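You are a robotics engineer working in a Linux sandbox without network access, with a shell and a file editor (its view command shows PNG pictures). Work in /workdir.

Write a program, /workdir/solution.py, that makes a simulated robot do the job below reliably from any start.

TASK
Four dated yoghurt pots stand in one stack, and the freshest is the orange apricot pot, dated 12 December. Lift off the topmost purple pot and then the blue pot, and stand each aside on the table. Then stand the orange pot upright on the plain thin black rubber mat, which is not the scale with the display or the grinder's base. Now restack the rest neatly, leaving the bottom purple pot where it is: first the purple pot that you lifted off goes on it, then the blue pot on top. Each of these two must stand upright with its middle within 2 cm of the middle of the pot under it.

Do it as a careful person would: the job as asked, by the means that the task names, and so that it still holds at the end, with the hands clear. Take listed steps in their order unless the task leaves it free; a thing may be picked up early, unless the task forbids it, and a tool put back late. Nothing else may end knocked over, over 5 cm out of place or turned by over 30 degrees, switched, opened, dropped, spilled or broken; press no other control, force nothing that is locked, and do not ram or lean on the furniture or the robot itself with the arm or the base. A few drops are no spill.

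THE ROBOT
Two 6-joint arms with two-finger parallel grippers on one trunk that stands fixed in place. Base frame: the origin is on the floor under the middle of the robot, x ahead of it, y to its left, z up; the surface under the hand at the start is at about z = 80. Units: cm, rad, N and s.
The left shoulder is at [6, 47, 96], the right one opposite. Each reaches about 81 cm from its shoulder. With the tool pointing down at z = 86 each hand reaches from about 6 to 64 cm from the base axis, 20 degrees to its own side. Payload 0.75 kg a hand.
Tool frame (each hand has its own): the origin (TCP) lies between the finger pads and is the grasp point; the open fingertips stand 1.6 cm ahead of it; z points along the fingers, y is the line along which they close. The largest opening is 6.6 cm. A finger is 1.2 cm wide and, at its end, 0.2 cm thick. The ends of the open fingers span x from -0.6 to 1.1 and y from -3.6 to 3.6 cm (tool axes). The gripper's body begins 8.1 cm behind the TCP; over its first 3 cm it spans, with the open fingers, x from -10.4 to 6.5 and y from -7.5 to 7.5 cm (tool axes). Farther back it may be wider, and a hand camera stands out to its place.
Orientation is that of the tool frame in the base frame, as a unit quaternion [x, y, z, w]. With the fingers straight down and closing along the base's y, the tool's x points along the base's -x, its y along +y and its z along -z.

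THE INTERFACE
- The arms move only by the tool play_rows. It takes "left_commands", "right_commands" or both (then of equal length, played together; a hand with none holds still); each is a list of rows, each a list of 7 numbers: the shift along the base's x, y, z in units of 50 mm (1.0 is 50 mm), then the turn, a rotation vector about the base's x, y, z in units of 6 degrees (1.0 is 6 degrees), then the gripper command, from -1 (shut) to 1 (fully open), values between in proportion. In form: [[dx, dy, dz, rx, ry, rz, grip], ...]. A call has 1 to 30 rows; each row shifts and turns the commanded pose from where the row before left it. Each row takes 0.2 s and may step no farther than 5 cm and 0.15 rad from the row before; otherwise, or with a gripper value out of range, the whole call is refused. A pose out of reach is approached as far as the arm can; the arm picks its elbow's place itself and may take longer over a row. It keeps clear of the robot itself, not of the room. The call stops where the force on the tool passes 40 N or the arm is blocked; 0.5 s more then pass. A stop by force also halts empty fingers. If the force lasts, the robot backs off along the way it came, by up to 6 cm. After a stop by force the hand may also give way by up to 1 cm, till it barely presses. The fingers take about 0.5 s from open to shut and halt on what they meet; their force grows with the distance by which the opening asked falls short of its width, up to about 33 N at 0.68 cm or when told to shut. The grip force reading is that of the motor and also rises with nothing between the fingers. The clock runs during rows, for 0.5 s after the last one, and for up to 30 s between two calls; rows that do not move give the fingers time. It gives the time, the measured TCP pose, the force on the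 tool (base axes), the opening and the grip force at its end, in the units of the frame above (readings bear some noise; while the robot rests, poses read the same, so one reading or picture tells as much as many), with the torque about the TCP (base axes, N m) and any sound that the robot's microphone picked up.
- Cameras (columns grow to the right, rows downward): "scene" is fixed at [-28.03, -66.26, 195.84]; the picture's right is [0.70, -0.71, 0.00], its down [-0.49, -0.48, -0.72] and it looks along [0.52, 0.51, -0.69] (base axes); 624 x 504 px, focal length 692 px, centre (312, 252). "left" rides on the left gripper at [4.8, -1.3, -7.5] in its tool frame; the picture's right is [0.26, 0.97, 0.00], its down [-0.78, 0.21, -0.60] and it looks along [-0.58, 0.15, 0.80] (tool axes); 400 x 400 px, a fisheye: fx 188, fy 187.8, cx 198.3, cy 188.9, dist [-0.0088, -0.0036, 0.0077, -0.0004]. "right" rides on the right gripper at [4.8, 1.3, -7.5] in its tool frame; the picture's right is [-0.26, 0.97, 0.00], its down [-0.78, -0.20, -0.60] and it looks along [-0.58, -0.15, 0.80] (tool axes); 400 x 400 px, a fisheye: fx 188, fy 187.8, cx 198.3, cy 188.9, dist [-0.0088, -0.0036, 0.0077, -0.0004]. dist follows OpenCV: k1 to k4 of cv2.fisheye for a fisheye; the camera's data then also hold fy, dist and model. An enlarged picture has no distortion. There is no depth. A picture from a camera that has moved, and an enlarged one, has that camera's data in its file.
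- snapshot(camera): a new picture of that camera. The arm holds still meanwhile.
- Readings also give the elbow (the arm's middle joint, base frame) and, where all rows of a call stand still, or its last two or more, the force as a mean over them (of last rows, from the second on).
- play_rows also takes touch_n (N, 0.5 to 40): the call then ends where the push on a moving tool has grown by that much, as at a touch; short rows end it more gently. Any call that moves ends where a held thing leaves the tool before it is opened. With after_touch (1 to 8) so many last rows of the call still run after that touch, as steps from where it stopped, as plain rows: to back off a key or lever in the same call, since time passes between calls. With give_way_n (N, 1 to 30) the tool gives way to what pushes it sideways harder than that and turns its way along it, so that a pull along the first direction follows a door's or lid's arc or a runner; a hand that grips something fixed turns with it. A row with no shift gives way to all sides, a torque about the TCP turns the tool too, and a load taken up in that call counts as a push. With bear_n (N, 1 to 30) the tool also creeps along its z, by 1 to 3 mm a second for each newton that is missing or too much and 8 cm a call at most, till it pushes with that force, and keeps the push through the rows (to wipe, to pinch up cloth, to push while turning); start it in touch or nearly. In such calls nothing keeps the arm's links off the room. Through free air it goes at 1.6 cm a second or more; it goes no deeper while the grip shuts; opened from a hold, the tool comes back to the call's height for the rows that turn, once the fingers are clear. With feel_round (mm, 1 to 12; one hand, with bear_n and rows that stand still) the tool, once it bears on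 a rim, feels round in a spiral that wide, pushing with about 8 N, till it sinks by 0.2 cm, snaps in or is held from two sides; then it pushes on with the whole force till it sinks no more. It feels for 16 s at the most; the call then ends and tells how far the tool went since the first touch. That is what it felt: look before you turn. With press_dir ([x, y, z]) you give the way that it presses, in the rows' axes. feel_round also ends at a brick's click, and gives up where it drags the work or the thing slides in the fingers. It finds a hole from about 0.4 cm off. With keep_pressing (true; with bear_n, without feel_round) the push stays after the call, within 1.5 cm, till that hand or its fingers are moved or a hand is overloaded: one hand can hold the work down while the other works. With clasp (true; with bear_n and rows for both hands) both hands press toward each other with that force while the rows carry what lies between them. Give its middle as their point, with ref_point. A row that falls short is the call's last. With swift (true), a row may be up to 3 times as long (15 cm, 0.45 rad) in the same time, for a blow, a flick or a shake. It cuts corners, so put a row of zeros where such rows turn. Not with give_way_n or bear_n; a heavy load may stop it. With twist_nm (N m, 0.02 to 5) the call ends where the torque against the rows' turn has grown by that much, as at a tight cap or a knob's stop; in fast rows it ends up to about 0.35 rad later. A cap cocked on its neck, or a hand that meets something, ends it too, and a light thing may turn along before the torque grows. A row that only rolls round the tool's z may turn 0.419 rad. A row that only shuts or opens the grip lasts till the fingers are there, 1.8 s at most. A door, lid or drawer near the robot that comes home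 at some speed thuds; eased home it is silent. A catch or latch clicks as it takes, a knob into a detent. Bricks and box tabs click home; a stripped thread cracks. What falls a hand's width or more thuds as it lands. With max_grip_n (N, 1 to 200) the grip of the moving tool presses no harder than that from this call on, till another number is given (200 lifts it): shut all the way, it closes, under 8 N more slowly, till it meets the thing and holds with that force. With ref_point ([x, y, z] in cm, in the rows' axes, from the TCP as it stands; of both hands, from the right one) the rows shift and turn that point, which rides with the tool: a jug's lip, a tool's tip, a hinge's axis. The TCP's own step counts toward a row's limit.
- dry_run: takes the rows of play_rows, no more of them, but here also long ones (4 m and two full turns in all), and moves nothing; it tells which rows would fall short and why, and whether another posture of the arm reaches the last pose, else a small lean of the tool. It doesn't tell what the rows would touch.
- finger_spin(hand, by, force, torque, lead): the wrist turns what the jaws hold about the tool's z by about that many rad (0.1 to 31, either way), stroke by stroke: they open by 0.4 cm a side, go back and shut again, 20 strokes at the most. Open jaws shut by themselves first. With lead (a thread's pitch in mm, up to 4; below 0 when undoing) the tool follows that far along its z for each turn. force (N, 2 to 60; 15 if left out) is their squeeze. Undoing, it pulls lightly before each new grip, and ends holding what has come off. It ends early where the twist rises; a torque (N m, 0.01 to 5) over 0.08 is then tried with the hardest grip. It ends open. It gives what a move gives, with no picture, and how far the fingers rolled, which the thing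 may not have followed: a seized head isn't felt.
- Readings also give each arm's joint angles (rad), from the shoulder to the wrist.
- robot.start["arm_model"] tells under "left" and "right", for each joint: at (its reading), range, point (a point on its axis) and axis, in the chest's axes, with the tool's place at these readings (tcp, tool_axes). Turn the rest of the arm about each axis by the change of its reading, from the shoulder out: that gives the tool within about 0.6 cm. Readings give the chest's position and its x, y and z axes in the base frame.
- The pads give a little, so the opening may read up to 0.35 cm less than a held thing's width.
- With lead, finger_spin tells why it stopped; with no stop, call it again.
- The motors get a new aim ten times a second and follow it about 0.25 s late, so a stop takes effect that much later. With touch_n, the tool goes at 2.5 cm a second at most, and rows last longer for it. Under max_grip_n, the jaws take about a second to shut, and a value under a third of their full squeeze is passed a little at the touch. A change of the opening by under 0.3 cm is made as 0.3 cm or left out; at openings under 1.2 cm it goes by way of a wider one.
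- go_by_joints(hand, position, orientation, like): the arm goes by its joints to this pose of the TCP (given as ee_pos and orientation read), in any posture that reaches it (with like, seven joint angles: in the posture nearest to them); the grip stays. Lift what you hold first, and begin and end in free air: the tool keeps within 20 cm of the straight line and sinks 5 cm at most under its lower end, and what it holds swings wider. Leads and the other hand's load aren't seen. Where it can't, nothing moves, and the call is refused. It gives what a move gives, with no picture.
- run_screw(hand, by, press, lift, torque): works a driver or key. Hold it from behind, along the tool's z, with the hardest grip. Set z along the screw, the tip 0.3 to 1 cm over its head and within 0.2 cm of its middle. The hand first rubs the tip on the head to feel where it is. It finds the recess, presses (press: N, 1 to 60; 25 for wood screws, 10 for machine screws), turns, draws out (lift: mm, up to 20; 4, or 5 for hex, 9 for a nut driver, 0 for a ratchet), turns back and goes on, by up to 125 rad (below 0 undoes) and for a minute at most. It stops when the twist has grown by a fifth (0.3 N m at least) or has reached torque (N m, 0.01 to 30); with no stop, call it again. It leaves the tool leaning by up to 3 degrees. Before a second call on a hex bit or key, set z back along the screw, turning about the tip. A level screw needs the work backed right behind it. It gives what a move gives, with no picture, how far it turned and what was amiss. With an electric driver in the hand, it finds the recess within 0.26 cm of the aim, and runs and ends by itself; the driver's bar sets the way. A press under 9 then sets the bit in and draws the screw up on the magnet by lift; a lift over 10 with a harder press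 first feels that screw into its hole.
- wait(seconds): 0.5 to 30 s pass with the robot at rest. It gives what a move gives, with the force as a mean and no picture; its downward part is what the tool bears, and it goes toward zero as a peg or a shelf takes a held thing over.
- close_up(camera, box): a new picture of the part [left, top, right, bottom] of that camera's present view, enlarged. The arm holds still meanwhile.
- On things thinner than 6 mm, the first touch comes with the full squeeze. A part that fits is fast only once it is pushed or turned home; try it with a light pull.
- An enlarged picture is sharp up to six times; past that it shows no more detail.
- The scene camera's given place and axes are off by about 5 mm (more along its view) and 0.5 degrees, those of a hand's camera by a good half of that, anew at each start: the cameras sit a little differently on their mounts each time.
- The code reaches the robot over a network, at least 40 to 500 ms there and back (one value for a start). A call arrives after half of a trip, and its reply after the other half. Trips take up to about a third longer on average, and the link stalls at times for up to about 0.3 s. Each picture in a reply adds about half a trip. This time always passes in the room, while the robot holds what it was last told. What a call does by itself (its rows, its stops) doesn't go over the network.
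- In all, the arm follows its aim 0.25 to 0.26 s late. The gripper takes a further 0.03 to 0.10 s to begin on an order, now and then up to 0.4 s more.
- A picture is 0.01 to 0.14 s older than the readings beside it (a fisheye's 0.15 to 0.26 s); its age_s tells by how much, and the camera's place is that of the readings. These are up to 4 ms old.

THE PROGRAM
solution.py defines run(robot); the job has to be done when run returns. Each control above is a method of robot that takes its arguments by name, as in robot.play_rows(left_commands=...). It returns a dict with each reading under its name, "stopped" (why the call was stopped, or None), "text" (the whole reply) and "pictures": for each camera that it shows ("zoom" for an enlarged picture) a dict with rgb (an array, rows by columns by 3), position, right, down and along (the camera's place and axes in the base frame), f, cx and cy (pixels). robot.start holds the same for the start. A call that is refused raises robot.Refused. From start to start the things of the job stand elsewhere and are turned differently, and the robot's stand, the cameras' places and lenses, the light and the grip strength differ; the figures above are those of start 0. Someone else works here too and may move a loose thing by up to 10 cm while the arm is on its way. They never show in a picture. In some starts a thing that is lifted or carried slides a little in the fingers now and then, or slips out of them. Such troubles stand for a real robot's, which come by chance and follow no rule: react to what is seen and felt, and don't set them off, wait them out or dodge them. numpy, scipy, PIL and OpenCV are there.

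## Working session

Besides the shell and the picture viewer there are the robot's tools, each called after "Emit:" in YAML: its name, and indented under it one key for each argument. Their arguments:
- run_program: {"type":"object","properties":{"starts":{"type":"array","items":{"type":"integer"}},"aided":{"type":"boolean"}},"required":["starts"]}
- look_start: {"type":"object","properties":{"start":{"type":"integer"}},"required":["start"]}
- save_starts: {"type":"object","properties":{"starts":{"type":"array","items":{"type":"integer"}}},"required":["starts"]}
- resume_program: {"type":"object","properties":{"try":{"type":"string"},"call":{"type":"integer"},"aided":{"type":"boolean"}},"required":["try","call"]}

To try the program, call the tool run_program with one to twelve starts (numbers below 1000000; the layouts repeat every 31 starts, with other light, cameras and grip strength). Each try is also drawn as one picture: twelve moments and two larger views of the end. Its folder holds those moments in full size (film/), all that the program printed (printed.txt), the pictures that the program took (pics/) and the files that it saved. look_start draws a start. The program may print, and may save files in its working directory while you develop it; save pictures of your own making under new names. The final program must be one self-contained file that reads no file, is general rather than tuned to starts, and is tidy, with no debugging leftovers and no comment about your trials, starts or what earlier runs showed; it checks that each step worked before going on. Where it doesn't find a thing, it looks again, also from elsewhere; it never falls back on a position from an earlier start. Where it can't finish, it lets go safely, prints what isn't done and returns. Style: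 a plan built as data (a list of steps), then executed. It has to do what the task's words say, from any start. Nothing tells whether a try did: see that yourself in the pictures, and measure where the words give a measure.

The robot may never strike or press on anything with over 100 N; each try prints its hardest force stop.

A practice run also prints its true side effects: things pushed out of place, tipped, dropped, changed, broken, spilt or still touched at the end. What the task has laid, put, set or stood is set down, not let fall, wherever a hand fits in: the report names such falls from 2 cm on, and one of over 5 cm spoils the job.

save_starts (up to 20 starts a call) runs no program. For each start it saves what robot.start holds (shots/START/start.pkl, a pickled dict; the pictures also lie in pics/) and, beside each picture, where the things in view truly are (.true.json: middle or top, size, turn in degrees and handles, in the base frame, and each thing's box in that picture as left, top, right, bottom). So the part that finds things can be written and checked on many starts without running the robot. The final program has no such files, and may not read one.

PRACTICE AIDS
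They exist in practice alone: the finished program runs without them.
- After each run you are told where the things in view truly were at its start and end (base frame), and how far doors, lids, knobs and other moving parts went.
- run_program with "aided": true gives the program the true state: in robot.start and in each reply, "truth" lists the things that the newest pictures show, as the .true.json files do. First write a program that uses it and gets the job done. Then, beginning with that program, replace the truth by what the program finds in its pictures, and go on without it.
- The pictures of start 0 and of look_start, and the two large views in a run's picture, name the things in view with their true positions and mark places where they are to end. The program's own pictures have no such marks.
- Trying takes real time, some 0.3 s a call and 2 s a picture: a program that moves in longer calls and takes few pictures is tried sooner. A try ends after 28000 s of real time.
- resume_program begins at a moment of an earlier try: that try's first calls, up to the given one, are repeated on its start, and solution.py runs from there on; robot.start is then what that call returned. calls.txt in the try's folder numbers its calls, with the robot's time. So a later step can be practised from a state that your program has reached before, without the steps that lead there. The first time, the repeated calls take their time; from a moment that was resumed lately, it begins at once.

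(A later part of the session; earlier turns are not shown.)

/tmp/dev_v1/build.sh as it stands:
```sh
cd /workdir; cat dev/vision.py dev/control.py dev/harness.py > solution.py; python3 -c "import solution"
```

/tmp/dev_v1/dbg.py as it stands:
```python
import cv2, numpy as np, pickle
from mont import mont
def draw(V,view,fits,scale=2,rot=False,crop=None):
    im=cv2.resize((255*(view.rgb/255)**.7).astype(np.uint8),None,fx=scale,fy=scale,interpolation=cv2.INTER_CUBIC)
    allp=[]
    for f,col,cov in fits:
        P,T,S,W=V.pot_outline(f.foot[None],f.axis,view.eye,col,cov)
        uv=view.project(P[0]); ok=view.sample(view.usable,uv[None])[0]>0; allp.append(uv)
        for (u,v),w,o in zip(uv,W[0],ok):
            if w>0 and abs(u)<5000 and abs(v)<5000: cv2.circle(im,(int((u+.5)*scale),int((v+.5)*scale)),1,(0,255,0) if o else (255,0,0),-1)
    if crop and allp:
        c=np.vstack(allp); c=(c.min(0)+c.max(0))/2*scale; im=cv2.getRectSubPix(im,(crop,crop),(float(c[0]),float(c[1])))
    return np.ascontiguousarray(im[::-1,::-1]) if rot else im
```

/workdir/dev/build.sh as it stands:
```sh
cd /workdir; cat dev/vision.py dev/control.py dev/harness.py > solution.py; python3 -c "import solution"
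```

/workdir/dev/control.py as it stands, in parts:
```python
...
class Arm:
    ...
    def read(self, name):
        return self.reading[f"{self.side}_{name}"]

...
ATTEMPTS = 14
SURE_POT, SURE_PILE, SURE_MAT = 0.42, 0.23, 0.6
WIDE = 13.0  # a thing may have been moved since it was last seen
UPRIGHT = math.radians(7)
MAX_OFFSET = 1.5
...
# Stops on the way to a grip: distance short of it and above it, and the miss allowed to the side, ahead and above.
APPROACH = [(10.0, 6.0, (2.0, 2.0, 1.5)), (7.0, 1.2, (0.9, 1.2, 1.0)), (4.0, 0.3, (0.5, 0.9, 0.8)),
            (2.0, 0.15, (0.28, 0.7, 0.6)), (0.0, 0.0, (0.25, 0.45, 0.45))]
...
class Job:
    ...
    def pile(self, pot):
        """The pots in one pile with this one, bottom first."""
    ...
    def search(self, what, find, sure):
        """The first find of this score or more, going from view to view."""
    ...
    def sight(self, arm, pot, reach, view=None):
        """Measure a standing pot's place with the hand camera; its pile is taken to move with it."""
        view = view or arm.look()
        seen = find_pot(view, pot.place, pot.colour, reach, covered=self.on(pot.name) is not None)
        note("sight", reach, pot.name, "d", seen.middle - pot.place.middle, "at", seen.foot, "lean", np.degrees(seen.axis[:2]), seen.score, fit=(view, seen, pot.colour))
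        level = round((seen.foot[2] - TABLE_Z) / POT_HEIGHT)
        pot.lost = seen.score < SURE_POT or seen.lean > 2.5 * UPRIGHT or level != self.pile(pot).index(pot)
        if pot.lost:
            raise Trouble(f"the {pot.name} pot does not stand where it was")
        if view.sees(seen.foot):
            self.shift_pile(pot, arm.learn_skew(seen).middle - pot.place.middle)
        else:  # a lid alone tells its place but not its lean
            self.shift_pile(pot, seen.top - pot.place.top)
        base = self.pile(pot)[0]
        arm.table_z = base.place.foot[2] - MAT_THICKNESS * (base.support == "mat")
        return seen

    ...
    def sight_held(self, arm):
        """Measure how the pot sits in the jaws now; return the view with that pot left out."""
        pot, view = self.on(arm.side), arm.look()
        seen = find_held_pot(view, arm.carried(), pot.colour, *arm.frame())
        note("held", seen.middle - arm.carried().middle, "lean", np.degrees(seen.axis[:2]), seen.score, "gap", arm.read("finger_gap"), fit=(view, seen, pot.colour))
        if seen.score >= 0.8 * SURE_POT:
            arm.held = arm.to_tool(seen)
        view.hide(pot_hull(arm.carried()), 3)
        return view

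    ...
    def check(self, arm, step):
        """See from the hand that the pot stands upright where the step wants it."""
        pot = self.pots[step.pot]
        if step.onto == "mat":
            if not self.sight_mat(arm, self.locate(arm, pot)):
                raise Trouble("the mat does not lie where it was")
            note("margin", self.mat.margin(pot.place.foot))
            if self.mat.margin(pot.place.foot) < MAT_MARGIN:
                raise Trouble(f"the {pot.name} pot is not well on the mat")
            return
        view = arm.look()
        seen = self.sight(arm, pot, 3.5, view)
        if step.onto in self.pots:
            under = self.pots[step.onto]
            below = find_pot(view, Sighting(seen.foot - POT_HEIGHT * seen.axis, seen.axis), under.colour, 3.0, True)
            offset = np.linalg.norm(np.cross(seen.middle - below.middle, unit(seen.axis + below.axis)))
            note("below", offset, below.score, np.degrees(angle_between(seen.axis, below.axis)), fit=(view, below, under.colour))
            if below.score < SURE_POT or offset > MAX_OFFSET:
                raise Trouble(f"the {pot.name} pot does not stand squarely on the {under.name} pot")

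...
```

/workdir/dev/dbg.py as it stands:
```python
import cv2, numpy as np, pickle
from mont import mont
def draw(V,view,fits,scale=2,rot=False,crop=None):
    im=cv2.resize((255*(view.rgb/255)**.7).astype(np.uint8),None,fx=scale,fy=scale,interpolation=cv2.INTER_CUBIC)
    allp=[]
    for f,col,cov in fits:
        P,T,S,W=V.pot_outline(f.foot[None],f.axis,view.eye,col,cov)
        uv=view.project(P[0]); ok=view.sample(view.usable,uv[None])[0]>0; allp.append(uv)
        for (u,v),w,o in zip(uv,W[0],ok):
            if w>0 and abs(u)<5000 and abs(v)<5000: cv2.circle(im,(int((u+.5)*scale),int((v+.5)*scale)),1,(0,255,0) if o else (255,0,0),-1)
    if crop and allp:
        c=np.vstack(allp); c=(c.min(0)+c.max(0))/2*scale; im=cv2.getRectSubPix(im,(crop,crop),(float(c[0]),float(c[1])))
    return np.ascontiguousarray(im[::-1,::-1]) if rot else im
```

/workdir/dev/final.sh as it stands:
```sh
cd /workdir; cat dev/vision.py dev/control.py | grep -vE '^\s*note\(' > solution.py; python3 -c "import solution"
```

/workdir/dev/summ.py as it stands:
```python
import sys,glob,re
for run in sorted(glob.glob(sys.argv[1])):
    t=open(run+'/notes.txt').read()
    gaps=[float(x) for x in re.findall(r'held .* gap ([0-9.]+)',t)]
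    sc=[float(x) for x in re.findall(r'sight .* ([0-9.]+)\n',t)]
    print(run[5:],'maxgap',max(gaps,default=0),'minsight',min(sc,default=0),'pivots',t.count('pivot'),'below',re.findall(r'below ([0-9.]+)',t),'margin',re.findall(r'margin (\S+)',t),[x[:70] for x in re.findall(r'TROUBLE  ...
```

```bash
cd /workdir && python3 - <<'E'
import glob,re,collections
import numpy as np
rows=[]
for run in sorted(glob.glob('runs/01[4-9]_*')):
    try: t=open(run+'/notes.txt').read()
    except: continue
    for l in t.splitlines():
        m=re.search(r'sight ([0-9.]+) (.*?) d (.*) ([0-9.\-e]+)$',l)
        if m: rows.append((float(m.group(1)),float(m.group(4)),run,l))
for r in sorted(rows,key=lambda r:r[1]):
    if 0.32<=r[1]<=0.48: print(r[2][5:],r[3][:170])
E
cat dev/show.py
```

```text
015_start2 [257 371s] #82 sight 6.60 orange d [-0.79  0.01 -0.48] at [51.57 34.77 81.15] lean [2.63 0.97] 0.32
017_start18 [156 261s] #56 sight 13.00 bottom purple d [-4.35  6.82  0.48] at [43.11  8.47 79.86] lean [-1.29 -0.64] 0.32
017_start7 [89 134s] #29 sight 13.00 orange d [ 5.15 -2.14 -0.53] at [63.49 12.4  86.05] lean [ 1.55 -1.24] 0.32
015_start5 [433 661s] #141 sight 13.00 orange d [ 0.14 -0.93 -0.06] at [ 62.17 -22.3   80.65] lean [0.51 2.26] 0.33
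015_start2 [217 310s] #70 sight 6.60 orange d [-0.04 -0.38 -0.54] at [52.04 34.76 81.16] lean [ 2.45 -1.46] 0.34
015_start1 [153 207s] #52 sight 13.00 bottom purple d [-0.47  7.32 -1.7 ] at [44.75  4.11 79.32] lean [4.47 2.71] 0.36
015_start4 [99 160s] #32 sight 13.00 orange d [-2.92 10.69 -1.98] at [47.65 11.   79.91] lean [ 0.51 -1.17] 0.36
015_start2 [340 512s] #106 sight 13.00 orange d [ 2.76  0.5  -2.36] at [ 64.49 -27.58  79.98] lean [ 1.98 -0.64] 0.37
015_start7 [248 441s] #76 sight 13.00 orange d [-0.05 -0.33 -0.48] at [ 66.   -26.6   80.57] lean [ 0.42 -0.12] 0.39
015_start7 [294 532s] #87 sight 13.00 orange d [ 0.96 -0.36 -0.7 ] at [ 65.97 -26.81  79.75] lean [0.36 0.14] 0.39
015_start7 [300 544s] #89 sight 13.00 orange d [ 3.62 -0.25 -2.63] at [ 63.77 -27.28  80.83] lean [0.65 2.11] 0.39
015_start2 [310 454s] #97 sight 13.00 orange d [ 0.22 -0.21 -0.47] at [ 67.64 -26.75  79.35] lean [-1.92 -1.76] 0.40
015_start7 [186 314s] #60 sight 13.00 orange d [-0.07 -0.46 -0.52] at [ 65.81 -26.87  80.92] lean [0.06 1.14] 0.40
015_start7 [202 348s] #64 sight 13.00 orange d [-0.15 -0.   -0.21] at [ 66.33 -26.69  79.74] lean [ 0.68 -0.27] 0.40
015_start7 [208 361s] #65 sight 13.00 orange d [ 0.04  0.11 -0.19] at [ 66.57 -26.55  79.77] lean [-0.1  -0.67] 0.40
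015_start7 [227 398s] #71 sight 13.00 orange d [ 0.18  0.1  -0.34] at [ 66.45 -26.71  79.91] lean [-0.15  0.04] 0.40
015_start7 [265 475s] #81 sight 13.00 orange d [-0.06 -0.18  0.1 ] at [ 66.18 -26.89  80.22] lean [-0.04  1.14] 0.40
015_start2 [302 439s] #95 sight 13.00 orange d [ 0.18 -0.77 -0.95] at [ 67.18 -27.09  80.01] lean [-1.29 -1.11] 0.41
015_start2 [334 500s] #104 sight 13.00 orange d [ 0.95 -0.15 -0.95] at [ 66.74 -27.23  78.83] lean [0.77 0.26] 0.41
015_start5 [419 630s] #135 sight 13.00 orange d [-0.66  0.81  1.74] at [48.7  39.37 80.85] lean [ 3.8  -0.99] 0.41
015_start7 [177 295s] #57 sight 13.00 orange d [ 0.  -0.3  0. ] at [ 66.55 -26.66  80.62] lean [-0.61  0.18] 0.41
015_start7 [194 331s] #62 sight 13.00 orange d [ 0.    0.01 -0.42] at [ 66.34 -26.59  80.03] lean [-0.24 -0.7 ] 0.41
015_start7 [242 428s] #75 sight 13.00 orange d [ 0.12 -0.46 -0.68] at [ 66.21 -26.77  80.37] lean [-0.18  0.57] 0.41
019_start45 [174 257s] #63 sight 1.60 blue d [-0.03  0.05 -0.03] at [50.11 30.81 80.15] lean [ 0.6 -0.1] 0.41
015_start2 [223 321s] #71 sight 13.00 orange d [ 0.1  -0.33 -0.41] at [52.37 34.75 81.29] lean [-0.8  -0.41] 0.42
015_start2 [293 425s] #92 sight 13.00 orange d [ 0.06 -0.07 -0.21] at [52.29 34.87 81.06] lean [-0.52 -0.37] 0.42
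015_start2 [317 467s] #98 sight 13.00 orange d [-0.18 -0.21 -0.1 ] at [ 67.1  -26.78  79.72] lean [ 0.37 -1.09] 0.42
015_start7 [225 396s] #70 sight 13.00 orange d [ 0.12 -0.03 -0.  ] at [ 66.36 -26.79  80.31] lean [-0.58  0.16] 0.42
015_start7 [233 411s] #72 sight 13.00 orange d [-0.14 -0.02  0.04] at [ 66.07 -26.84  80.29] lean [0.94 0.36] 0.42
018_start0 [95 152s] #29 sight 6.60 orange d [ 0.4   0.39 -0.26] at [44.28  0.02 86.32] lean [0.57 0.37] 0.42
018_start22 [87 122s] #29 sight 6.60 orange d [-0.68  1.23 -0.26] at [43.42 10.61 85.24] lean [0.87 1.09] 0.42
014_start33 [92 134s] #29 sight 6.60 orange d [ 0.83  0.12 -0.18] at [45.23  3.84 85.18] lean [1.17 0.9 ] 0.43
015_start2 [233 337s] #74 sight 13.00 orange d [-0.03  0.06 -0.22] at [52.17 34.85 81.1 ] lean [-0.36 -0.32] 0.43
015_start2 [283 411s] #89 sight 13.00 orange d [-0.06 -0.02 -0.44] at [52.28 34.78 80.97] lean [-0.24 -0.18] 0.43
015_start2 [300 437s] #94 sight 13.00 orange d [ 0.52 -2.65 -0.73] at [ 67.35 -26.25  81.21] lean [-2.01 -0.29] 0.43
015_start2 [353 534s] #111 sight 13.00 orange d [-0.29 -0.07  0.38] at [51.96 34.96 81.5 ] lean [ 0.   -0.07] 0.43
015_start7 [169 277s] #55 sight 13.00 orange d [ 0.64 -0.14 -0.82] at [ 66.98 -26.19  80.95] lean [-2.29 -0.85] 0.43
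015_start7 [192 328s] #61 sight 13.00 orange d [ 0.64 -0.23 -0.8 ] at [ 66.6  -26.55  80.64] lean [-1.29 -0.46] 0.43
015_start7 [200 344s] #63 sight 13.00 orange d [ 0.31 -0.02 -0.39] at [ 66.69 -26.66  80.07] lean [-0.83 -0.12] 0.43
015_start7 [217 379s] #68 sight 13.00 orange d [-0.23 -0.52 -0.42] at [ 66.04 -26.87  80.19] lean [0.65 1.2 ] 0.43
015_start7 [257 458s] #79 sight 13.00 orange d [ 0.18 -0.35 -0.84] at [ 66.25 -26.65  80.12] lean [-0.08  0.17] 0.43
015_start7 [313 569s] #94 sight 13.00 orange d [ 0.09  0.18 -0.05] at [52.49 35.4  81.07] lean [ 1.66 -1.24] 0.43
018_start10 [90 122s] #29 sight 6.60 orange d [ 1.48  0.28 -0.36] at [50.66  4.64 86.1 ] lean [-0.4  -0.85] 0.43
015_start2 [215 308s] #69 sight 13.00 orange d [-0.07 -0.02  0.11] at [51.77 35.16 81.38] lean [ 2.41 -0.41] 0.44
015_start2 [235 339s] #75 sight 13.00 orange d [0.11 0.07 0.2 ] at [52.2  34.92 81.26] lean [ 0.41 -0.17] 0.44
015_start2 [245 354s] #78 sight 13.00 orange d [-0.19 -0.02  0.44] at [51.96 34.79 81.56] lean [0.34 0.75] 0.44
015_start2 [253 367s] #80 sight 13.00 orange d [0.16 0.04 0.06] at [52.15 34.88 81.65] lean [ 0.07 -0.18] 0.44
015_start2 [255 369s] #81 sight 13.00 orange d [ 0.42 -0.06  0.03] at [52.61 34.77 81.69] lean [-0.38  0.55] 0.44
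015_start2 [263 382s] #83 sight 13.00 orange d [-0.14 -0.05 -0.38] at [52.43 34.77 81.24] lean [-0.95  0.05] 0.44
015_start2 [275 398s] #87 sight 13.00 orange d [0.03 0.07 0.34] at [52.25 34.79 81.36] lean [0.5 0.3] 0.44
015_start2 [285 412s] #90 sight 13.00 orange d [-0.07  0.14  0.29] at [52.17 34.98 81.24] lean [-0.03 -1.09] 0.44
015_start7 [291 528s] #86 sight 13.00 orange d [ 4.06 -1.71 -2.78] at [ 65.27 -26.38  80.63] lean [-1.06  0.1 ] 0.44
015_start7 [321 584s] #96 sight 13.00 orange d [-0.    0.04  0.03] at [52.79 35.35 81.35] lean [ 0.76 -0.75] 0.44
015_start7 [323 586s] #97 sight 13.00 orange d [ 0.07 -0.04 -0.08] at [53.06 35.27 81.39] lean [-0.37 -0.4 ] 0.44
015_start7 [331 602s] #99 sight 13.00 orange d [0.02 0.01 0.03] at [53.01 35.29 81.38] lean [ 0.17 -0.39] 0.44
015_start7 [333 604s] #100 sight 13.00 orange d [-0.03  0.01 -0.05] at [53.03 35.28 81.36] lean [ 0.05 -0.16] 0.44
017_start9 [180 255s] #61 sight 13.00 bottom purple d [-9.15 13.99 -0.15] at [43.84  2.19 79.95] lean [1.14 1.48] 0.44
018_start13 [87 119s] #29 sight 6.60 orange d [ 0.58  0.12 -0.3 ] at [49.27 -0.13 86.66] lean [ 0.09 -0.45] 0.44
015_start2 [213 305s] #68 sight 13.00 orange d [0.1  0.55 0.03] at [51.06 35.32 80.63] lean [4.97 0.3 ] 0.45
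015_start2 [225 323s] #72 sight 13.00 orange d [-0.05  0.02  0.12] at [52.18 34.77 81.32] lean [ 0.02 -0.03] 0.45
015_start2 [243 352s] #77 sight 13.00 orange d [-0.15 -0.03 -0.23] at [52.12 34.88 81.09] lean [ 0.18 -0.26] 0.45
015_start2 [265 383s] #84 sight 13.00 orange d [-0.21  0.05  0.15] at [52.   34.83 81.27] lean [0.45 0.47] 0.45
015_start2 [351 531s] #110 sight 13.00 orange d [-2.37  1.29  1.15] at [52.26 34.98 81.12] lean [0.05 0.59] 0.45
015_start7 [311 566s] #93 sight 13.00 orange d [-0.1  -0.32 -0.71] at [51.2  35.44 80.22] lean [ 6.51 -1.13] 0.45
015_start8 [207 291s] #73 sight 1.60 blue d [-0.24 -0.04 -0.08] at [50.7  35.96 79.31] lean [0.69 0.32] 0.45
014_start35 [99 159s] #32 sight 6.60 orange d [ 0.15 -0.01  0.01] at [43.92  0.25 87.02] lean [-0.25  0.28] 0.46
015_start2 [273 396s] #86 sight 13.00 orange d [ 0.16 -0.1  -0.29] at [52.23 34.79 81.01] lean [-0.1  -0.74] 0.46
015_start2 [308 452s] #96 sight 13.00 orange d [ 0.66 -0.14 -0.89] at [ 67.67 -26.4   80.07] lean [-1.37 -2.1 ] 0.46
015_start2 [332 497s] #103 sight 13.00 orange d [ 4.48 -0.54 -2.9 ] at [ 66.46 -26.85  80.25] lean [-2.64 -0.67] 0.46
018_start30 [102 138s] #33 sight 6.60 orange d [ 0.72 -0.    0.  ] at [44.62  9.64 86.65] lean [-0.4   0.53] 0.46
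015_start7 [184 311s] #59 sight 13.00 orange d [ 0.07 -1.9  -1.33] at [ 65.83 -26.29  81.42] lean [ 0.37 -0.8 ] 0.47
015_start7 [215 376s] #67 sight 13.00 orange d [-0.08 -1.69 -1.79] at [ 66.24 -26.3   80.57] lean [ 0.33 -0.01] 0.47
015_start7 [240 425s] #74 sight 13.00 orange d [-0.37 -1.69 -1.4 ] at [ 65.92 -26.18  80.99] lean [ 0.97 -1.56] 0.47
015_start7 [255 455s] #78 sight 13.00 orange d [-0.17 -1.69 -1.38] at [ 66.17 -26.24  81.02] lean [-0.48 -0.31] 0.47
019_start46 [88 120s] #29 sight 6.60 orange d [-0.33  0.06  0.04] at [43.45  5.52 86.8 ] lean [ 1.63 -1.54] 0.47
014_start33 [191 287s] #69 sight 2.50 upper purple d [ 0.23 -0.14 -0.04] at [43.98  4.92 86.6 ] lean [ 6.84 -5.6 ] 0.48
015_start5 [116 166s] #36 sight 6.60 orange d [-0.81  0.73 -0.03] at [42.81 10.97 86.6 ] lean [ 1.19 -0.14] 0.48
015_start7 [91 137s] #30 sight 6.60 orange d [ 0.29 -0.54  0.25] at [44.38  4.75 86.96] lean [ 1.37 -0.78] 0.48
015_start7 [167 274s] #54 sight 13.00 orange d [ 0.26 -1.42 -0.54] at [ 66.51 -25.79  81.99] lean [-1.01 -3.12] 0.48
017_start5 [184 268s] #59 sight 3.50 upper purple d [0.31 0.27 0.22] at [36.47 15.44 81.45] lean [-0.58  0.1 ] 0.48
018_start10 [92 124s] #30 sight 5.10 orange d [ 0.09 -0.82  0.12] at [50.64  3.62 86.1 ] lean [0.78 1.62] 0.48
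018_start6 [98 139s] #32 sight 6.60 orange d [ 0.02  0.15 -0.04] at [44.08  4.99 86.1 ] lean [ 1.05 -0.02] 0.48
import sys,pickle; sys.path.insert(0,'/workdir/dev')
import numpy as np, vision as V
from dbg import draw, mont
def view_of(e):
    v=V.View(e['picture'],e['eye'],e['axes']); v.usable=np.unpackbits(e['usable'])[:v.usable.size].reshape(v.usable.shape); return v
def entry(spec):
    r,k=spec.split(':'); a,b=r.split('_'); L=pickle.load(open(f'/workdir/runs/{a}_start{b}/log.pkl','rb')); return L[int(k)]
if __name__=='__main__':
    ims=[]
    for spec in sys.argv[1:]:
        e=entry(spec); v=view_of(e)
        ims.append(draw(V,v,[] if e['fit'] is None else [(V.Sighting(*e['fit']),e['colour'],False)],1,rot='dist' in e['picture']))
    mont(ims,'/tmp/a.png',4)
```

```bash
cd /workdir && python3 - <<'E'
p='dev/control.py'; s=open(p).read()
def rep(a,b):
    global s
    assert s.count(a)==1,(a,s.count(a)); s=s.replace(a,b)
rep("""SURE_POT, SURE_PILE, SURE_MAT = 0.42, 0.23, 0.6
""","""SURE_POT, SURE_PILE, SURE_MAT = 0.42, 0.23, 0.6
FAIR_POT = 0.35  # enough for a pot that is only being followed from one look to the next
""")
rep("""        pot.lost = seen.score < SURE_POT or seen.lean > 2.5 * UPRIGHT or level != self.pile(pot).index(pot)
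""","""        enough = FAIR_POT if reach < WIDE else SURE_POT
        pot.lost = seen.score < enough or seen.lean > 2.5 * UPRIGHT or level != self.pile(pot).index(pot)
""")
rep("seen.score >= 0.8 * SURE_POT","seen.score >= FAIR_POT")
rep("below.score < SURE_POT","below.score < FAIR_POT")
rep("APPROACH = [(10.0, 6.0,","APPROACH = [(10.0, 7.0,")
open(p,'w').write(s)
E
sh dev/build.sh; grep -h "held " runs/01[4-9]_*/notes.txt | sed -E 's/.* ([0-9.\-]+) gap.*/\1/' | sort -n | head -20 | tr '\n' ' '; echo; grep -h "below " runs/01[4-9]_*/notes.txt | awk '{print $(NF-1)}' | sort -n | head | tr '\n' ' '
```

```text
0.36 0.38 0.38 0.42 0.42 0.42 0.43 0.43 0.44 0.44 0.44 0.44 0.44 0.45 0.45 0.45 0.45 0.45 0.45 0.45 
0.51 0.53 0.53 0.53 0.53 0.53 0.54 0.56 0.56 0.56 
```

Emit:
run_program:
  starts: [52,53,54,55,56,57,58,59,60,61,62,63]

```text
start 52: the program ran to its end; ended at 316 s after 213 calls; force stops 0; side effects: none; picture: runs/020_start52/film.png
truly, at the start (base frame, cm): yoghurt pot middle [49.0, 5.0, 103.5], turned -90.0 degrees; wooden table top [69.9, 30.0, 80.0], turned -90.0 degrees; yoghurt pot middle [49.0, 5.0, 96.8], turned -90.0 degrees; yoghurt pot middle [49.0, 5.0, 90.1], turned -90.0 degrees; tamping mat middle [51.7, -16.2, 80.3], turned 20.0 degrees; yoghurt pot middle [49.0, 5.0, 83.4], turned -90.0 degrees; basket box lid middle [64.0, 46.1, 86.4], turned to -0.0 degrees (shut 0.0, open 150.0)
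truly, at the end (base frame, cm): yoghurt pot middle [49.3, 4.8, 90.1], turned -90.0 degrees; wooden table top [69.9, 30.0, 80.0], turned -90.0 degrees; yoghurt pot middle [49.3, 4.8, 96.8], turned -88.0 degrees; yoghurt pot middle [52.3, -15.6, 84.0], turned -107.0 degrees; tamping mat middle [51.7, -16.2, 80.3], turned 20.0 degrees; yoghurt pot middle [49.0, 5.0, 83.4], turned -90.0 degrees; basket box lid middle [64.0, 46.1, 86.4], turned to -0.0 degrees (shut 0.0, open 150.0)
truly, parts that move: basket box lid turns from 0 (shut) to 150 (open) degrees: -0 at the start, -0 to -0 on the way, -0 at the end; tamper box lid turns from 0 (shut) to 150 (open) degrees: -0 at the start, -0 to -0 on the way, -0 at the end; kitchen scale tare button slides from 0 (shut) to 2 (open) mm: -0 at the start, -0 to -0 on the way, -0 at the end

start 53: the program ran to its end; ended at 333 s after 212 calls; force stops 0; side effects: none; picture: runs/020_start53/film.png
truly, at the start (base frame, cm): yoghurt pot middle [44.0, 10.0, 103.5], turned -90.0 degrees; wooden table top [64.9, 35.0, 80.0], turned -90.0 degrees; yoghurt pot middle [44.0, 10.0, 96.8], turned -90.0 degrees; yoghurt pot middle [44.0, 10.0, 90.1], turned -90.0 degrees; tamping mat middle [44.3, -7.9, 80.3], turned -110.0 degrees; yoghurt pot middle [44.0, 10.0, 83.4], turned -90.0 degrees; basket box lid middle [59.0, 51.1, 86.4], turned to -0.0 degrees (shut 0.0, open 150.0); sponge middle [57.0, -47.0, 81.6]; basket box middle [59.4, 51.4, 83.2], turned 132.0 degrees
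truly, at the end (base frame, cm): yoghurt pot middle [44.2, 9.9, 90.1], turned -90.0 degrees; wooden table top [64.9, 35.0, 80.0], turned -90.0 degrees; yoghurt pot middle [44.4, 9.8, 96.8], turned -90.0 degrees; yoghurt pot middle [45.5, -7.1, 84.0], turned -101.0 degrees; tamping mat middle [44.3, -7.9, 80.3], turned -110.0 degrees; yoghurt pot middle [44.0, 10.0, 83.4], turned -90.0 degrees; basket box lid middle [59.0, 51.1, 86.4], turned to -0.0 degrees (shut 0.0, open 150.0); sponge middle [57.0, -47.0, 81.6]; basket box middle [59.4, 51.4, 83.2], turned 132.0 degrees
truly, parts that move: basket box lid turns from 0 (shut) to 150 (open) degrees: -0 at the start, -0 to -0 on the way, -0 at the end; tamper box lid turns from 0 (shut) to 150 (open) degrees: -0 at the start, -0 to -0 on the way, -0 at the end

start 54: the program ran to its end; ended at 295 s after 206 calls; force stops 0; side effects: none; picture: runs/020_start54/film.png
truly, at the start (base frame, cm): yoghurt pot middle [49.0, 0.0, 103.5], turned -90.0 degrees; wooden table top [69.9, 25.0, 80.0], turned -90.0 degrees; yoghurt pot middle [49.0, 0.0, 96.8], turned -90.0 degrees; yoghurt pot middle [49.0, 0.0, 90.1], turned -90.0 degrees; tamping mat middle [48.8, -15.2, 80.3], turned 171.0 degrees; yoghurt pot middle [49.0, 0.0, 83.4], turned -90.0 degrees; kitchen scale tare button middle [54.4, -46.5, 81.9], slid to -0.0 (shut 0.0, open 0.2)
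truly, at the end (base frame, cm): yoghurt pot middle [49.0, -0.2, 90.1], turned -90.0 degrees; wooden table top [69.9, 25.0, 80.0], turned -90.0 degrees; yoghurt pot middle [49.1, -0.2, 96.8], turned -91.0 degrees; yoghurt pot middle [49.5, -15.0, 84.0], turned -101.0 degrees; tamping mat middle [48.8, -15.2, 80.3], turned 171.0 degrees; yoghurt pot middle [49.0, 0.0, 83.4], turned -90.0 degrees; kitchen scale tare button middle [54.4, -46.5, 81.9], slid to -0.0 (shut 0.0, open 0.2)
truly, parts that move: kitchen scale tare button slides from 0 (shut) to 2 (open) mm: -0 at the start, -0 to -0 on the way, -0 at the end; basket box lid turns from 0 (shut) to 150 (open) degrees: -0 at the start, -0 to -0 on the way, -0 at the end; tamper box lid turns from 0 (shut) to 150 (open) degrees: -0 at the start, -0 to -0 on the way, -0 at the end; right table drawer slides from 0 (shut) to 280 (open) mm: 0 at the start, 0 to 0 on the way, 0 at the end

start 55: the program ran to its end; ended at 344 s after 220 calls; force stops 0; side effects: none; picture: runs/020_start55/film.png
truly, at the start (base frame, cm): yoghurt pot middle [44.0, 5.0, 103.5], turned -90.0 degrees; wooden table top [64.9, 30.0, 80.0], turned -90.0 degrees; yoghurt pot middle [44.0, 5.0, 96.8], turned -90.0 degrees; yoghurt pot middle [44.0, 5.0, 90.1], turned -90.0 degrees; tamping mat middle [47.5, -17.3, 80.3], turned 13.0 degrees; yoghurt pot middle [44.0, 5.0, 83.4], turned -90.0 degrees; basket box lid middle [59.0, 46.1, 86.4], turned to -0.0 degrees (shut 0.0, open 150.0); sponge middle [57.0, -52.0, 81.6]; basket box middle [59.4, 46.4, 83.2], turned 132.0 degrees
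truly, at the end (base frame, cm): yoghurt pot middle [43.9, 5.1, 90.1], turned -91.0 degrees; wooden table top [64.9, 30.0, 80.0], turned -90.0 degrees; yoghurt pot middle [44.0, 4.9, 96.8], turned -88.0 degrees; yoghurt pot middle [48.3, -17.1, 84.0], turned -109.0 degrees; tamping mat middle [47.5, -17.3, 80.3], turned 13.0 degrees; yoghurt pot middle [44.0, 5.0, 83.4], turned -90.0 degrees; basket box lid middle [59.0, 46.1, 86.4], turned to -0.0 degrees (shut 0.0, open 150.0); sponge middle [57.0, -52.0, 81.6]; basket box middle [59.4, 46.4, 83.2], turned 132.0 degrees
truly, parts that move: basket box lid turns from 0 (shut) to 150 (open) degrees: -0 at the start, -0 to -0 on the way, -0 at the end; tamper box lid turns from 0 (shut) to 150 (open) degrees: -0 at the start, -0 to -0 on the way, -0 at the end; kitchen scale tare button slides from 0 (shut) to 2 (open) mm: -0 at the start, -0 to -0 on the way, -0 at the end

start 56: the program ran to its end; ended at 300 s after 206 calls; force stops 0; side effects: none; picture: runs/020_start56/film.png
truly, at the start (base frame, cm): yoghurt pot middle [44.0, 5.0, 103.5], turned -90.0 degrees; wooden table top [64.9, 30.0, 80.0], turned -90.0 degrees; yoghurt pot middle [44.0, 5.0, 96.8], turned -90.0 degrees; yoghurt pot middle [44.0, 5.0, 90.1], turned -90.0 degrees; tamping mat middle [45.5, -14.0, 80.3], turned -60.0 degrees; yoghurt pot middle [44.0, 5.0, 83.4], turned -90.0 degrees; basket box lid middle [59.0, 46.1, 86.4], turned to -0.0 degrees (shut 0.0, open 150.0); sponge middle [57.0, -52.0, 81.6]; basket box middle [59.4, 46.4, 83.2], turned 132.0 degrees
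truly, at the end (base frame, cm): yoghurt pot middle [43.7, 5.1, 90.1], turned -89.0 degrees; wooden table top [64.9, 30.0, 80.0], turned -90.0 degrees; yoghurt pot middle [43.7, 4.9, 96.8], turned -90.0 degrees; yoghurt pot middle [46.0, -13.5, 84.0], turned -103.0 degrees; tamping mat middle [45.5, -14.0, 80.3], turned -60.0 degrees; yoghurt pot middle [44.0, 5.0, 83.4], turned -90.0 degrees; basket box lid middle [59.0, 46.1, 86.4], turned to -0.0 degrees (shut 0.0, open 150.0); sponge middle [57.0, -52.0, 81.6]; basket box middle [59.4, 46.4, 83.2], turned 132.0 degrees
truly, parts that move: basket box lid turns from 0 (shut) to 150 (open) degrees: -0 at the start, -0 to -0 on the way, -0 at the end; tamper box lid turns from 0 (shut) to 150 (open) degrees: -0 at the start, -0 to -0 on the way, -0 at the end; kitchen scale tare button slides from 0 (shut) to 2 (open) mm: -0 at the start, -0 to -0 on the way, -0 at the end

start 57: the program ran to its end; ended at 341 s after 211 calls; force stops 0; side effects: none; picture: runs/020_start57/film.png
truly, at the start (base frame, cm): yoghurt pot middle [44.0, 5.0, 103.5], turned -90.0 degrees; wooden table top [64.9, 30.0, 80.0], turned -90.0 degrees; yoghurt pot middle [44.0, 5.0, 96.8], turned -90.0 degrees; yoghurt pot middle [44.0, 5.0, 90.1], turned -90.0 degrees; tamping mat middle [54.0, -14.5, 80.3], turned 102.0 degrees; yoghurt pot middle [44.0, 5.0, 83.4], turned -90.0 degrees; basket box lid middle [59.0, 46.1, 86.4], turned to -0.0 degrees (shut 0.0, open 150.0); sponge middle [57.0, -52.0, 81.6]; basket box middle [59.4, 46.4, 83.2], turned 132.0 degrees
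truly, at the end (base frame, cm): yoghurt pot middle [44.1, 5.0, 90.1], turned -90.0 degrees; wooden table top [64.9, 30.0, 80.0], turned -90.0 degrees; yoghurt pot middle [44.1, 4.9, 96.8], turned -90.0 degrees; yoghurt pot middle [54.8, -14.5, 84.0], turned -110.0 degrees; tamping mat middle [53.9, -14.6, 80.3], turned 102.0 degrees; yoghurt pot middle [44.0, 5.0, 83.4], turned -90.0 degrees; basket box lid middle [59.0, 46.1, 86.4], turned to -0.0 degrees (shut 0.0, open 150.0); sponge middle [57.0, -52.0, 81.6]; basket box middle [59.4, 46.4, 83.2], turned 132.0 degrees
truly, parts that move: basket box lid turns from 0 (shut) to 150 (open) degrees: -0 at the start, -0 to -0 on the way, -0 at the end; tamper box lid turns from 0 (shut) to 150 (open) degrees: -0 at the start, -0 to -0 on the way, -0 at the end; kitchen scale tare button slides from 0 (shut) to 2 (open) mm: -0 at the start, -0 to -0 on the way, -0 at the end

start 58: the program ran to its end; ended at 326 s after 229 calls; force stops 0; side effects: none; picture: runs/020_start58/film.png
truly, at the start (base frame, cm): yoghurt pot middle [44.0, 0.0, 103.5], turned -90.0 degrees; wooden table top [64.9, 25.0, 80.0], turned -90.0 degrees; yoghurt pot middle [44.0, 0.0, 96.8], turned -90.0 degrees; yoghurt pot middle [44.0, 0.0, 90.1], turned -90.0 degrees; tamping mat middle [47.5, -21.0, 80.3], turned 169.0 degrees; yoghurt pot middle [44.0, 0.0, 83.4], turned -90.0 degrees; kitchen scale tare button middle [49.4, -46.5, 81.9], slid to -0.0 (shut 0.0, open 0.2); basket box lid middle [59.0, 41.1, 86.4], turned to -0.0 degrees (shut 0.0, open 150.0); espresso cup middle [52.5, 66.0, 82.8], turned 180.0 degrees; basket box middle [59.4, 41.4, 83.2], turned 132.0 degrees; sponge middle [57.0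, -57.0, 81.6]; kitchen scale middle [58.0, -41.0, 80.9], turned -90.0 degrees
truly, at the end (base frame, cm): yoghurt pot middle [44.2, -0.3, 90.1], turned -94.0 degrees; wooden table top [64.9, 25.0, 80.0], turned -90.0 degrees; yoghurt pot middle [44.2, -0.3, 96.8], turned -93.0 degrees; yoghurt pot middle [48.6, -20.8, 84.0], turned -105.0 degrees; tamping mat middle [47.5, -21.0, 80.3], turned 169.0 degrees; yoghurt pot middle [44.0, 0.0, 83.4], turned -91.0 degrees; kitchen scale tare button middle [49.4, -46.5, 81.9], slid to -0.0 (shut 0.0, open 0.2); basket box lid middle [59.0, 41.1, 86.4], turned to -0.0 degrees (shut 0.0, open 150.0); sponge middle [57.0, -57.0, 81.6]
truly, parts that move: kitchen scale tare button slides from 0 (shut) to 2 (open) mm: -0 at the start, -0 to -0 on the way, -0 at the end; basket box lid turns from 0 (shut) to 150 (open) degrees: -0 at the start, -0 to -0 on the way, -0 at the end; tamper box lid turns from 0 (shut) to 150 (open) degrees: -0 at the start, -0 to -0 on the way, -0 at the end

start 59: the program ran to its end; ended at 430 s after 255 calls; force stops 0; side effects: none; picture: runs/020_start59/film.png
truly, at the start (base frame, cm): yoghurt pot middle [49.0, 10.0, 103.5], turned -90.0 degrees; wooden table top [69.9, 35.0, 80.0], turned -90.0 degrees; yoghurt pot middle [49.0, 10.0, 96.8], turned -90.0 degrees; yoghurt pot middle [49.0, 10.0, 90.1], turned -90.0 degrees; tamping mat middle [50.7, -7.4, 80.3], turned 156.0 degrees; yoghurt pot middle [49.0, 10.0, 83.4], turned -90.0 degrees; kitchen scale tare button middle [54.4, -36.5, 81.9], slid to -0.0 (shut 0.0, open 0.2)
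truly, at the end (base frame, cm): yoghurt pot middle [49.2, 10.0, 90.1], turned -89.0 degrees; wooden table top [69.9, 35.0, 80.0], turned -90.0 degrees; yoghurt pot middle [49.2, 9.9, 96.8], turned -90.0 degrees; yoghurt pot middle [51.1, -6.9, 84.0], turned -98.0 degrees; tamping mat middle [50.7, -7.4, 80.3], turned 156.0 degrees; yoghurt pot middle [49.0, 10.0, 83.4], turned -90.0 degrees; kitchen scale tare button middle [54.4, -36.5, 81.9], slid to -0.0 (shut 0.0, open 0.2)
truly, parts that move: kitchen scale tare button slides from 0 (shut) to 2 (open) mm: -0 at the start, -0 to -0 on the way, -0 at the end; basket box lid turns from 0 (shut) to 150 (open) degrees: -0 at the start, -0 to -0 on the way, -0 at the end; tamper box lid turns from 0 (shut) to 150 (open) degrees: -0 at the start, -0 to -0 on the way, -0 at the end
Trouble: the upper purple pot has slid in the fingers

start 60: the program ran to its end; ended at 387 s after 219 calls; force stops 0; side effects: none; picture: runs/020_start60/film.png
truly, at the start (base frame, cm): yoghurt pot middle [44.0, 5.0, 103.5], turned -90.0 degrees; wooden table top [64.9, 30.0, 80.0], turned -90.0 degrees; yoghurt pot middle [44.0, 5.0, 96.8], turned -90.0 degrees; yoghurt pot middle [44.0, 5.0, 90.1], turned -90.0 degrees; tamping mat middle [46.6, -13.6, 80.3], turned -64.0 degrees; yoghurt pot middle [44.0, 5.0, 83.4], turned -90.0 degrees; kitchen scale tare button middle [49.4, -41.5, 81.9], slid to -0.0 (shut 0.0, open 0.2); basket box lid middle [59.0, 46.1, 86.4], turned to -0.0 degrees (shut 0.0, open 150.0); sponge middle [57.0, -52.0, 81.6]; basket box middle [59.4, 46.4, 83.2], turned 132.0 degrees
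truly, at the end (base frame, cm): yoghurt pot middle [43.9, 4.8, 90.1], turned -90.0 degrees; wooden table top [64.9, 30.0, 80.0], turned -90.0 degrees; yoghurt pot middle [43.8, 4.4, 96.8], turned -91.0 degrees; yoghurt pot middle [47.4, -13.3, 84.0], turned -105.0 degrees; tamping mat middle [46.6, -13.6, 80.3], turned -65.0 degrees; yoghurt pot middle [44.0, 5.0, 83.4], turned -90.0 degrees; kitchen scale tare button middle [49.4, -41.5, 81.9], slid to -0.0 (shut 0.0, open 0.2); sponge middle [57.0, -52.0, 81.6]
truly, parts that move: kitchen scale tare button slides from 0 (shut) to 2 (open) mm: -0 at the start, -0 to -0 on the way, -0 at the end; basket box lid turns from 0 (shut) to 150 (open) degrees: -0 at the start, -0 to -0 on the way, -0 at the end; tamper box lid turns from 0 (shut) to 150 (open) degrees: -0 at the start, -0 to -0 on the way, -0 at the end

start 61: the program ran to its end; ended at 351 s after 218 calls; force stops 0; side effects: none; picture: runs/020_start61/film.png
truly, at the start (base frame, cm): yoghurt pot middle [44.0, 10.0, 103.5], turned -90.0 degrees; wooden table top [64.9, 35.0, 80.0], turned -90.0 degrees; yoghurt pot middle [44.0, 10.0, 96.8], turned -90.0 degrees; yoghurt pot middle [44.0, 10.0, 90.1], turned -90.0 degrees; tamping mat middle [48.0, -9.6, 80.3], turned -22.0 degrees; yoghurt pot middle [44.0, 10.0, 83.4], turned -90.0 degrees; kitchen scale tare button middle [49.4, -36.5, 81.9], slid to -0.0 (shut 0.0, open 0.2); sponge middle [57.0, -47.0, 81.6]
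truly, at the end (base frame, cm): yoghurt pot middle [44.0, 9.7, 90.1], turned -91.0 degrees; wooden table top [64.9, 35.0, 80.0], turned -90.0 degrees; yoghurt pot middle [44.0, 9.5, 96.8], turned -93.0 degrees; yoghurt pot middle [47.5, -8.9, 84.0], turned -104.0 degrees; tamping mat middle [48.0, -9.6, 80.3], turned -22.0 degrees; yoghurt pot middle [44.0, 10.0, 83.4], turned -90.0 degrees; kitchen scale tare button middle [49.4, -36.5, 81.9], slid to -0.0 (shut 0.0, open 0.2); sponge middle [57.0, -47.0, 81.6]
truly, parts that move: kitchen scale tare button slides from 0 (shut) to 2 (open) mm: -0 at the start, -0 to -0 on the way, -0 at the end; basket box lid turns from 0 (shut) to 150 (open) degrees: -0 at the start, -0 to -0 on the way, -0 at the end; tamper box lid turns from 0 (shut) to 150 (open) degrees: -0 at the start, -0 to -0 on the way, -0 at the end

start 62: the program ran to its end; ended at 322 s after 209 calls; force stops 0; side effects: none; picture: runs/020_start62/film.png
truly, at the start (base frame, cm): yoghurt pot middle [44.0, 0.0, 103.5], turned -90.0 degrees; wooden table top [64.9, 25.0, 80.0], turned -90.0 degrees; yoghurt pot middle [44.0, 0.0, 96.8], turned -90.0 degrees; yoghurt pot middle [44.0, 0.0, 90.1], turned -90.0 degrees; tamping mat middle [44.6, -17.7, 80.3], turned -152.0 degrees; yoghurt pot middle [44.0, 0.0, 83.4], turned -90.0 degrees; basket box lid middle [59.0, 41.1, 86.4], turned to -0.0 degrees (shut 0.0, open 150.0); espresso cup middle [52.5, 66.0, 82.8], turned 180.0 degrees; basket box middle [59.4, 41.4, 83.2], turned 132.0 degrees; sponge middle [57.0, -57.0, 81.6]; kitchen scale middle [58.0, -41.0, 80.9], turned -90.0 degrees
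truly, at the end (base frame, cm): yoghurt pot middle [44.0, -0.2, 90.1], turned -90.0 degrees; wooden table top [64.9, 25.0, 80.0], turned -90.0 degrees; yoghurt pot middle [44.1, -0.2, 96.8], turned -90.0 degrees; yoghurt pot middle [45.1, -17.0, 84.0], turned -103.0 degrees; tamping mat middle [44.6, -17.7, 80.3], turned -152.0 degrees; yoghurt pot middle [44.0, 0.0, 83.4], turned -90.0 degrees; basket box lid middle [59.0, 41.1, 86.4], turned to -0.0 degrees (shut 0.0, open 150.0); espresso cup middle [52.5, 66.0, 82.8], turned 180.0 degrees; basket box middle [59.4, 41.4, 83.2], turned 132.0 degrees; sponge middle [57.0, -57.0, 81.6]
truly, parts that move: basket box lid turns from 0 (shut) to 150 (open) degrees: -0 at the start, -0 to -0 on the way, -0 at the end; tamper box lid turns from 0 (shut) to 150 (open) degrees: -0 at the start, -0 to -0 on the way, -0 at the end; kitchen scale tare button slides from 0 (shut) to 2 (open) mm: -0 at the start, -0 to -0 on the way, -0 at the end

start 63: the program ran to its end; ended at 358 s after 224 calls; force stops 0; side effects: none; picture: runs/020_start63/film.png
truly, at the start (base frame, cm): yoghurt pot middle [44.0, 5.0, 103.5], turned -90.0 degrees; wooden table top [64.9, 30.0, 80.0], turned -90.0 degrees; yoghurt pot middle [44.0, 5.0, 96.8], turned -90.0 degrees; yoghurt pot middle [44.0, 5.0, 90.1], turned -90.0 degrees; tamping mat middle [46.9, -10.1, 80.3], turned 180.0 degrees; yoghurt pot middle [44.0, 5.0, 83.4], turned -90.0 degrees; basket box lid middle [59.0, 46.1, 86.4], turned to -0.0 degrees (shut 0.0, open 150.0); sponge middle [57.0, -52.0, 81.6]; basket box middle [59.4, 46.4, 83.2], turned 132.0 degrees
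truly, at the end (base frame, cm): yoghurt pot middle [43.9, 4.8, 90.1], turned -89.0 degrees; wooden table top [64.9, 30.0, 80.0], turned -90.0 degrees; yoghurt pot middle [43.7, 4.8, 96.8], turned -89.0 degrees; yoghurt pot middle [46.6, -9.3, 84.0], turned -101.0 degrees; tamping mat middle [46.9, -10.1, 80.3], turned 180.0 degrees; yoghurt pot middle [44.0, 5.0, 83.4], turned -90.0 degrees; basket box lid middle [59.0, 46.1, 86.4], turned to -0.0 degrees (shut 0.0, open 150.0); sponge middle [57.0, -52.0, 81.6]; basket box middle [59.4, 46.4, 83.2], turned 132.0 degrees
truly, parts that move: basket box lid turns from 0 (shut) to 150 (open) degrees: -0 at the start, -0 to -0 on the way, -0 at the end; tamper box lid turns from 0 (shut) to 150 (open) degrees: -0 at the start, -0 to -0 on the way, -0 at the end
```

```bash
cd /workdir && python3 dev/summ.py 'runs/020_*'
```

```text
020_start52 maxgap 5.64 minsight 0.56 pivots 0 below ['0.38', '0.30', '0.12', '0.49'] margin ['6.35', '6.17'] [] 
020_start53 maxgap 5.64 minsight 0.5 pivots 0 below ['0.25', '0.93', '0.56', '0.70'] margin ['5.87', '5.78'] [] 
020_start54 maxgap 5.59 minsight 0.47 pivots 0 below ['0.58', '0.52', '0.64', '0.59'] margin ['6.38', '6.31'] [] 
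020_start55 maxgap 5.63 minsight 0.51 pivots 0 below ['0.27', '0.78', '0.56', '0.26'] margin ['6.31', '6.39'] [] 
020_start56 maxgap 5.6 minsight 0.54 pivots 0 below ['0.40', '0.53', '0.40', '0.13'] margin ['6.47', '6.38'] [] 
020_start57 maxgap 5.64 minsight 0.51 pivots 0 below ['0.35', '0.35', '0.14', '0.42'] margin ['6.17', '5.95'] [] 
020_start58 maxgap 5.88 minsight 0.54 pivots 2 below ['0.53', '0.20', '0.37', '0.72'] margin ['6.41', '6.48'] [] 
020_start59 maxgap 5.85 minsight 0.53 pivots 1 below ['0.44', '0.42', '0.35', '0.40'] margin ['6.42', '6.40'] ['the upper purple pot has slid in the fingers'] 
020_start60 maxgap 5.64 minsight 0.53 pivots 0 below ['0.44', '0.58', '0.57', '0.33'] margin ['6.24', '6.08'] [] 
020_start61 maxgap 5.62 minsight 0.51 pivots 0 below ['0.49', '0.47', '0.25', '0.54'] margin ['6.21', '6.30'] [] 
020_start62 maxgap 5.58 minsight 0.53 pivots 0 below ['0.45', '0.53', '0.51', '0.65'] margin ['6.21', '6.21'] [] 
020_start63 maxgap 5.61 minsight 0.49 pivots 0 below ['0.43', '0.25', '0.30', '0.22'] margin ['6.16', '6.10'] [] 
```

View /workdir/runs/020_start59/film.png

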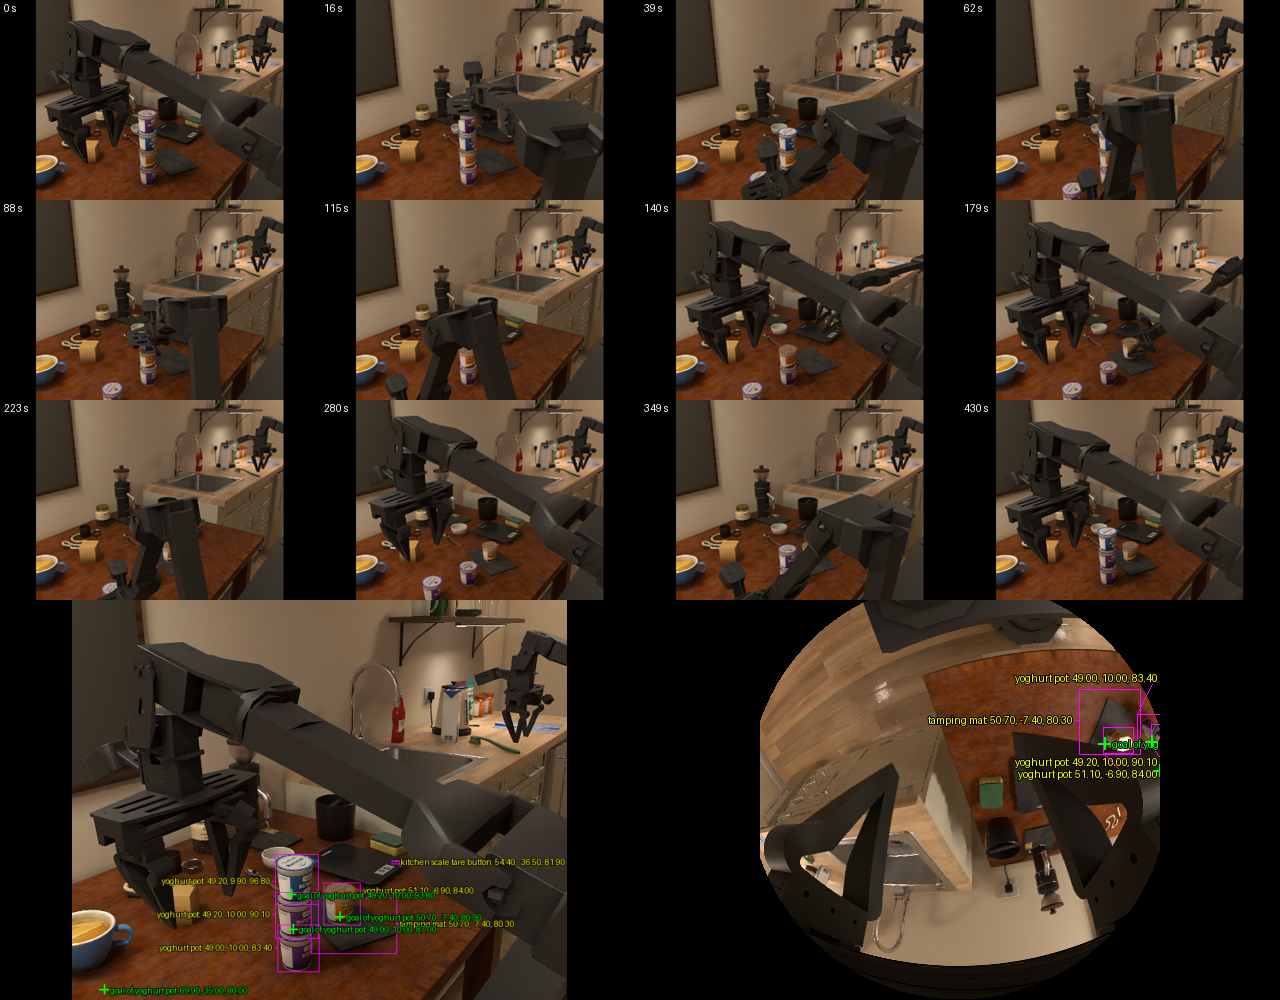

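```bash
cd /workdir && sh dev/final.sh && wc -l solution.py && awk 'length>120 {print FILENAME": "FNR": "length}' solution.py; grep -nE '_tb|note\b|open\(|pickle|truth|start[0-9]|trial|TODO|debug' solution.py; python3 -m pyflakes solution.py 2>&1 | head; python3 - <<'E'
import ast,re,collections
src=open('/workdir/solution.py').read()
t=ast.parse(src)
names=collections.Counter(re.findall(r'[A-Za-z_]\w*',src))
for n in ast.walk(t):
    if isinstance(n,(ast.FunctionDef,ast.ClassDef)) and names[n.name]<2: print('unused def',n.name)
for n in t.body:
    if isinstance(n,ast.Assign):
        for x in ast.walk(n.targets[0]):
            if isinstance(x,ast.Name) and names[x.id]<2: print('unused const',x.id)
    if isinstance(n,(ast.Import,ast.ImportFrom)):
        for a in n.names:
            if names[a.asname or a.name]<2: print('unused import',a.name)
for f in ast.walk(t):
    if isinstance(f,ast.FunctionDef):
        st={x.id for x in ast.walk(f) if isinstance(x,ast.Name) and isinstance(x.ctx,ast.Store)}|{a.arg for a in f.args.args}
        ld={x.id for x in ast.walk(f) if isinstance(x,ast.Name) and isinstance(x.ctx,ast.Load)}
        if st-ld-{'_','self'}: print(f.name,'unused locals',st-ld-{'_','self'})
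attrs=collections.Counter(x.attr for x in ast.walk(t) if isinstance(x,ast.Attribute) and isinstance(x.ctx,ast.Load))
for x in ast.walk(t):
    if isinstance(x,ast.Attribute) and isinstance(x.ctx,ast.Store) and not attrs[x.attr]: print('unused attr',x.attr)
E
```

```text
1363 solution.py
379:    """Spacing of the trial places for a pot near this point."""
392:    """Refine the most promising of these trial poses; return the fit with the best score less doubt(middle, axis)."""
411:        trial = Sighting(feet[i], axes[i])
412:        rough = refine_pot(coarse, trial, colour, covered, scale)
413:        fits += [sharpen(trial), refine_pot(view, rough, colour, covered)]
python3.13: No module named pyflakes
unused def run
```

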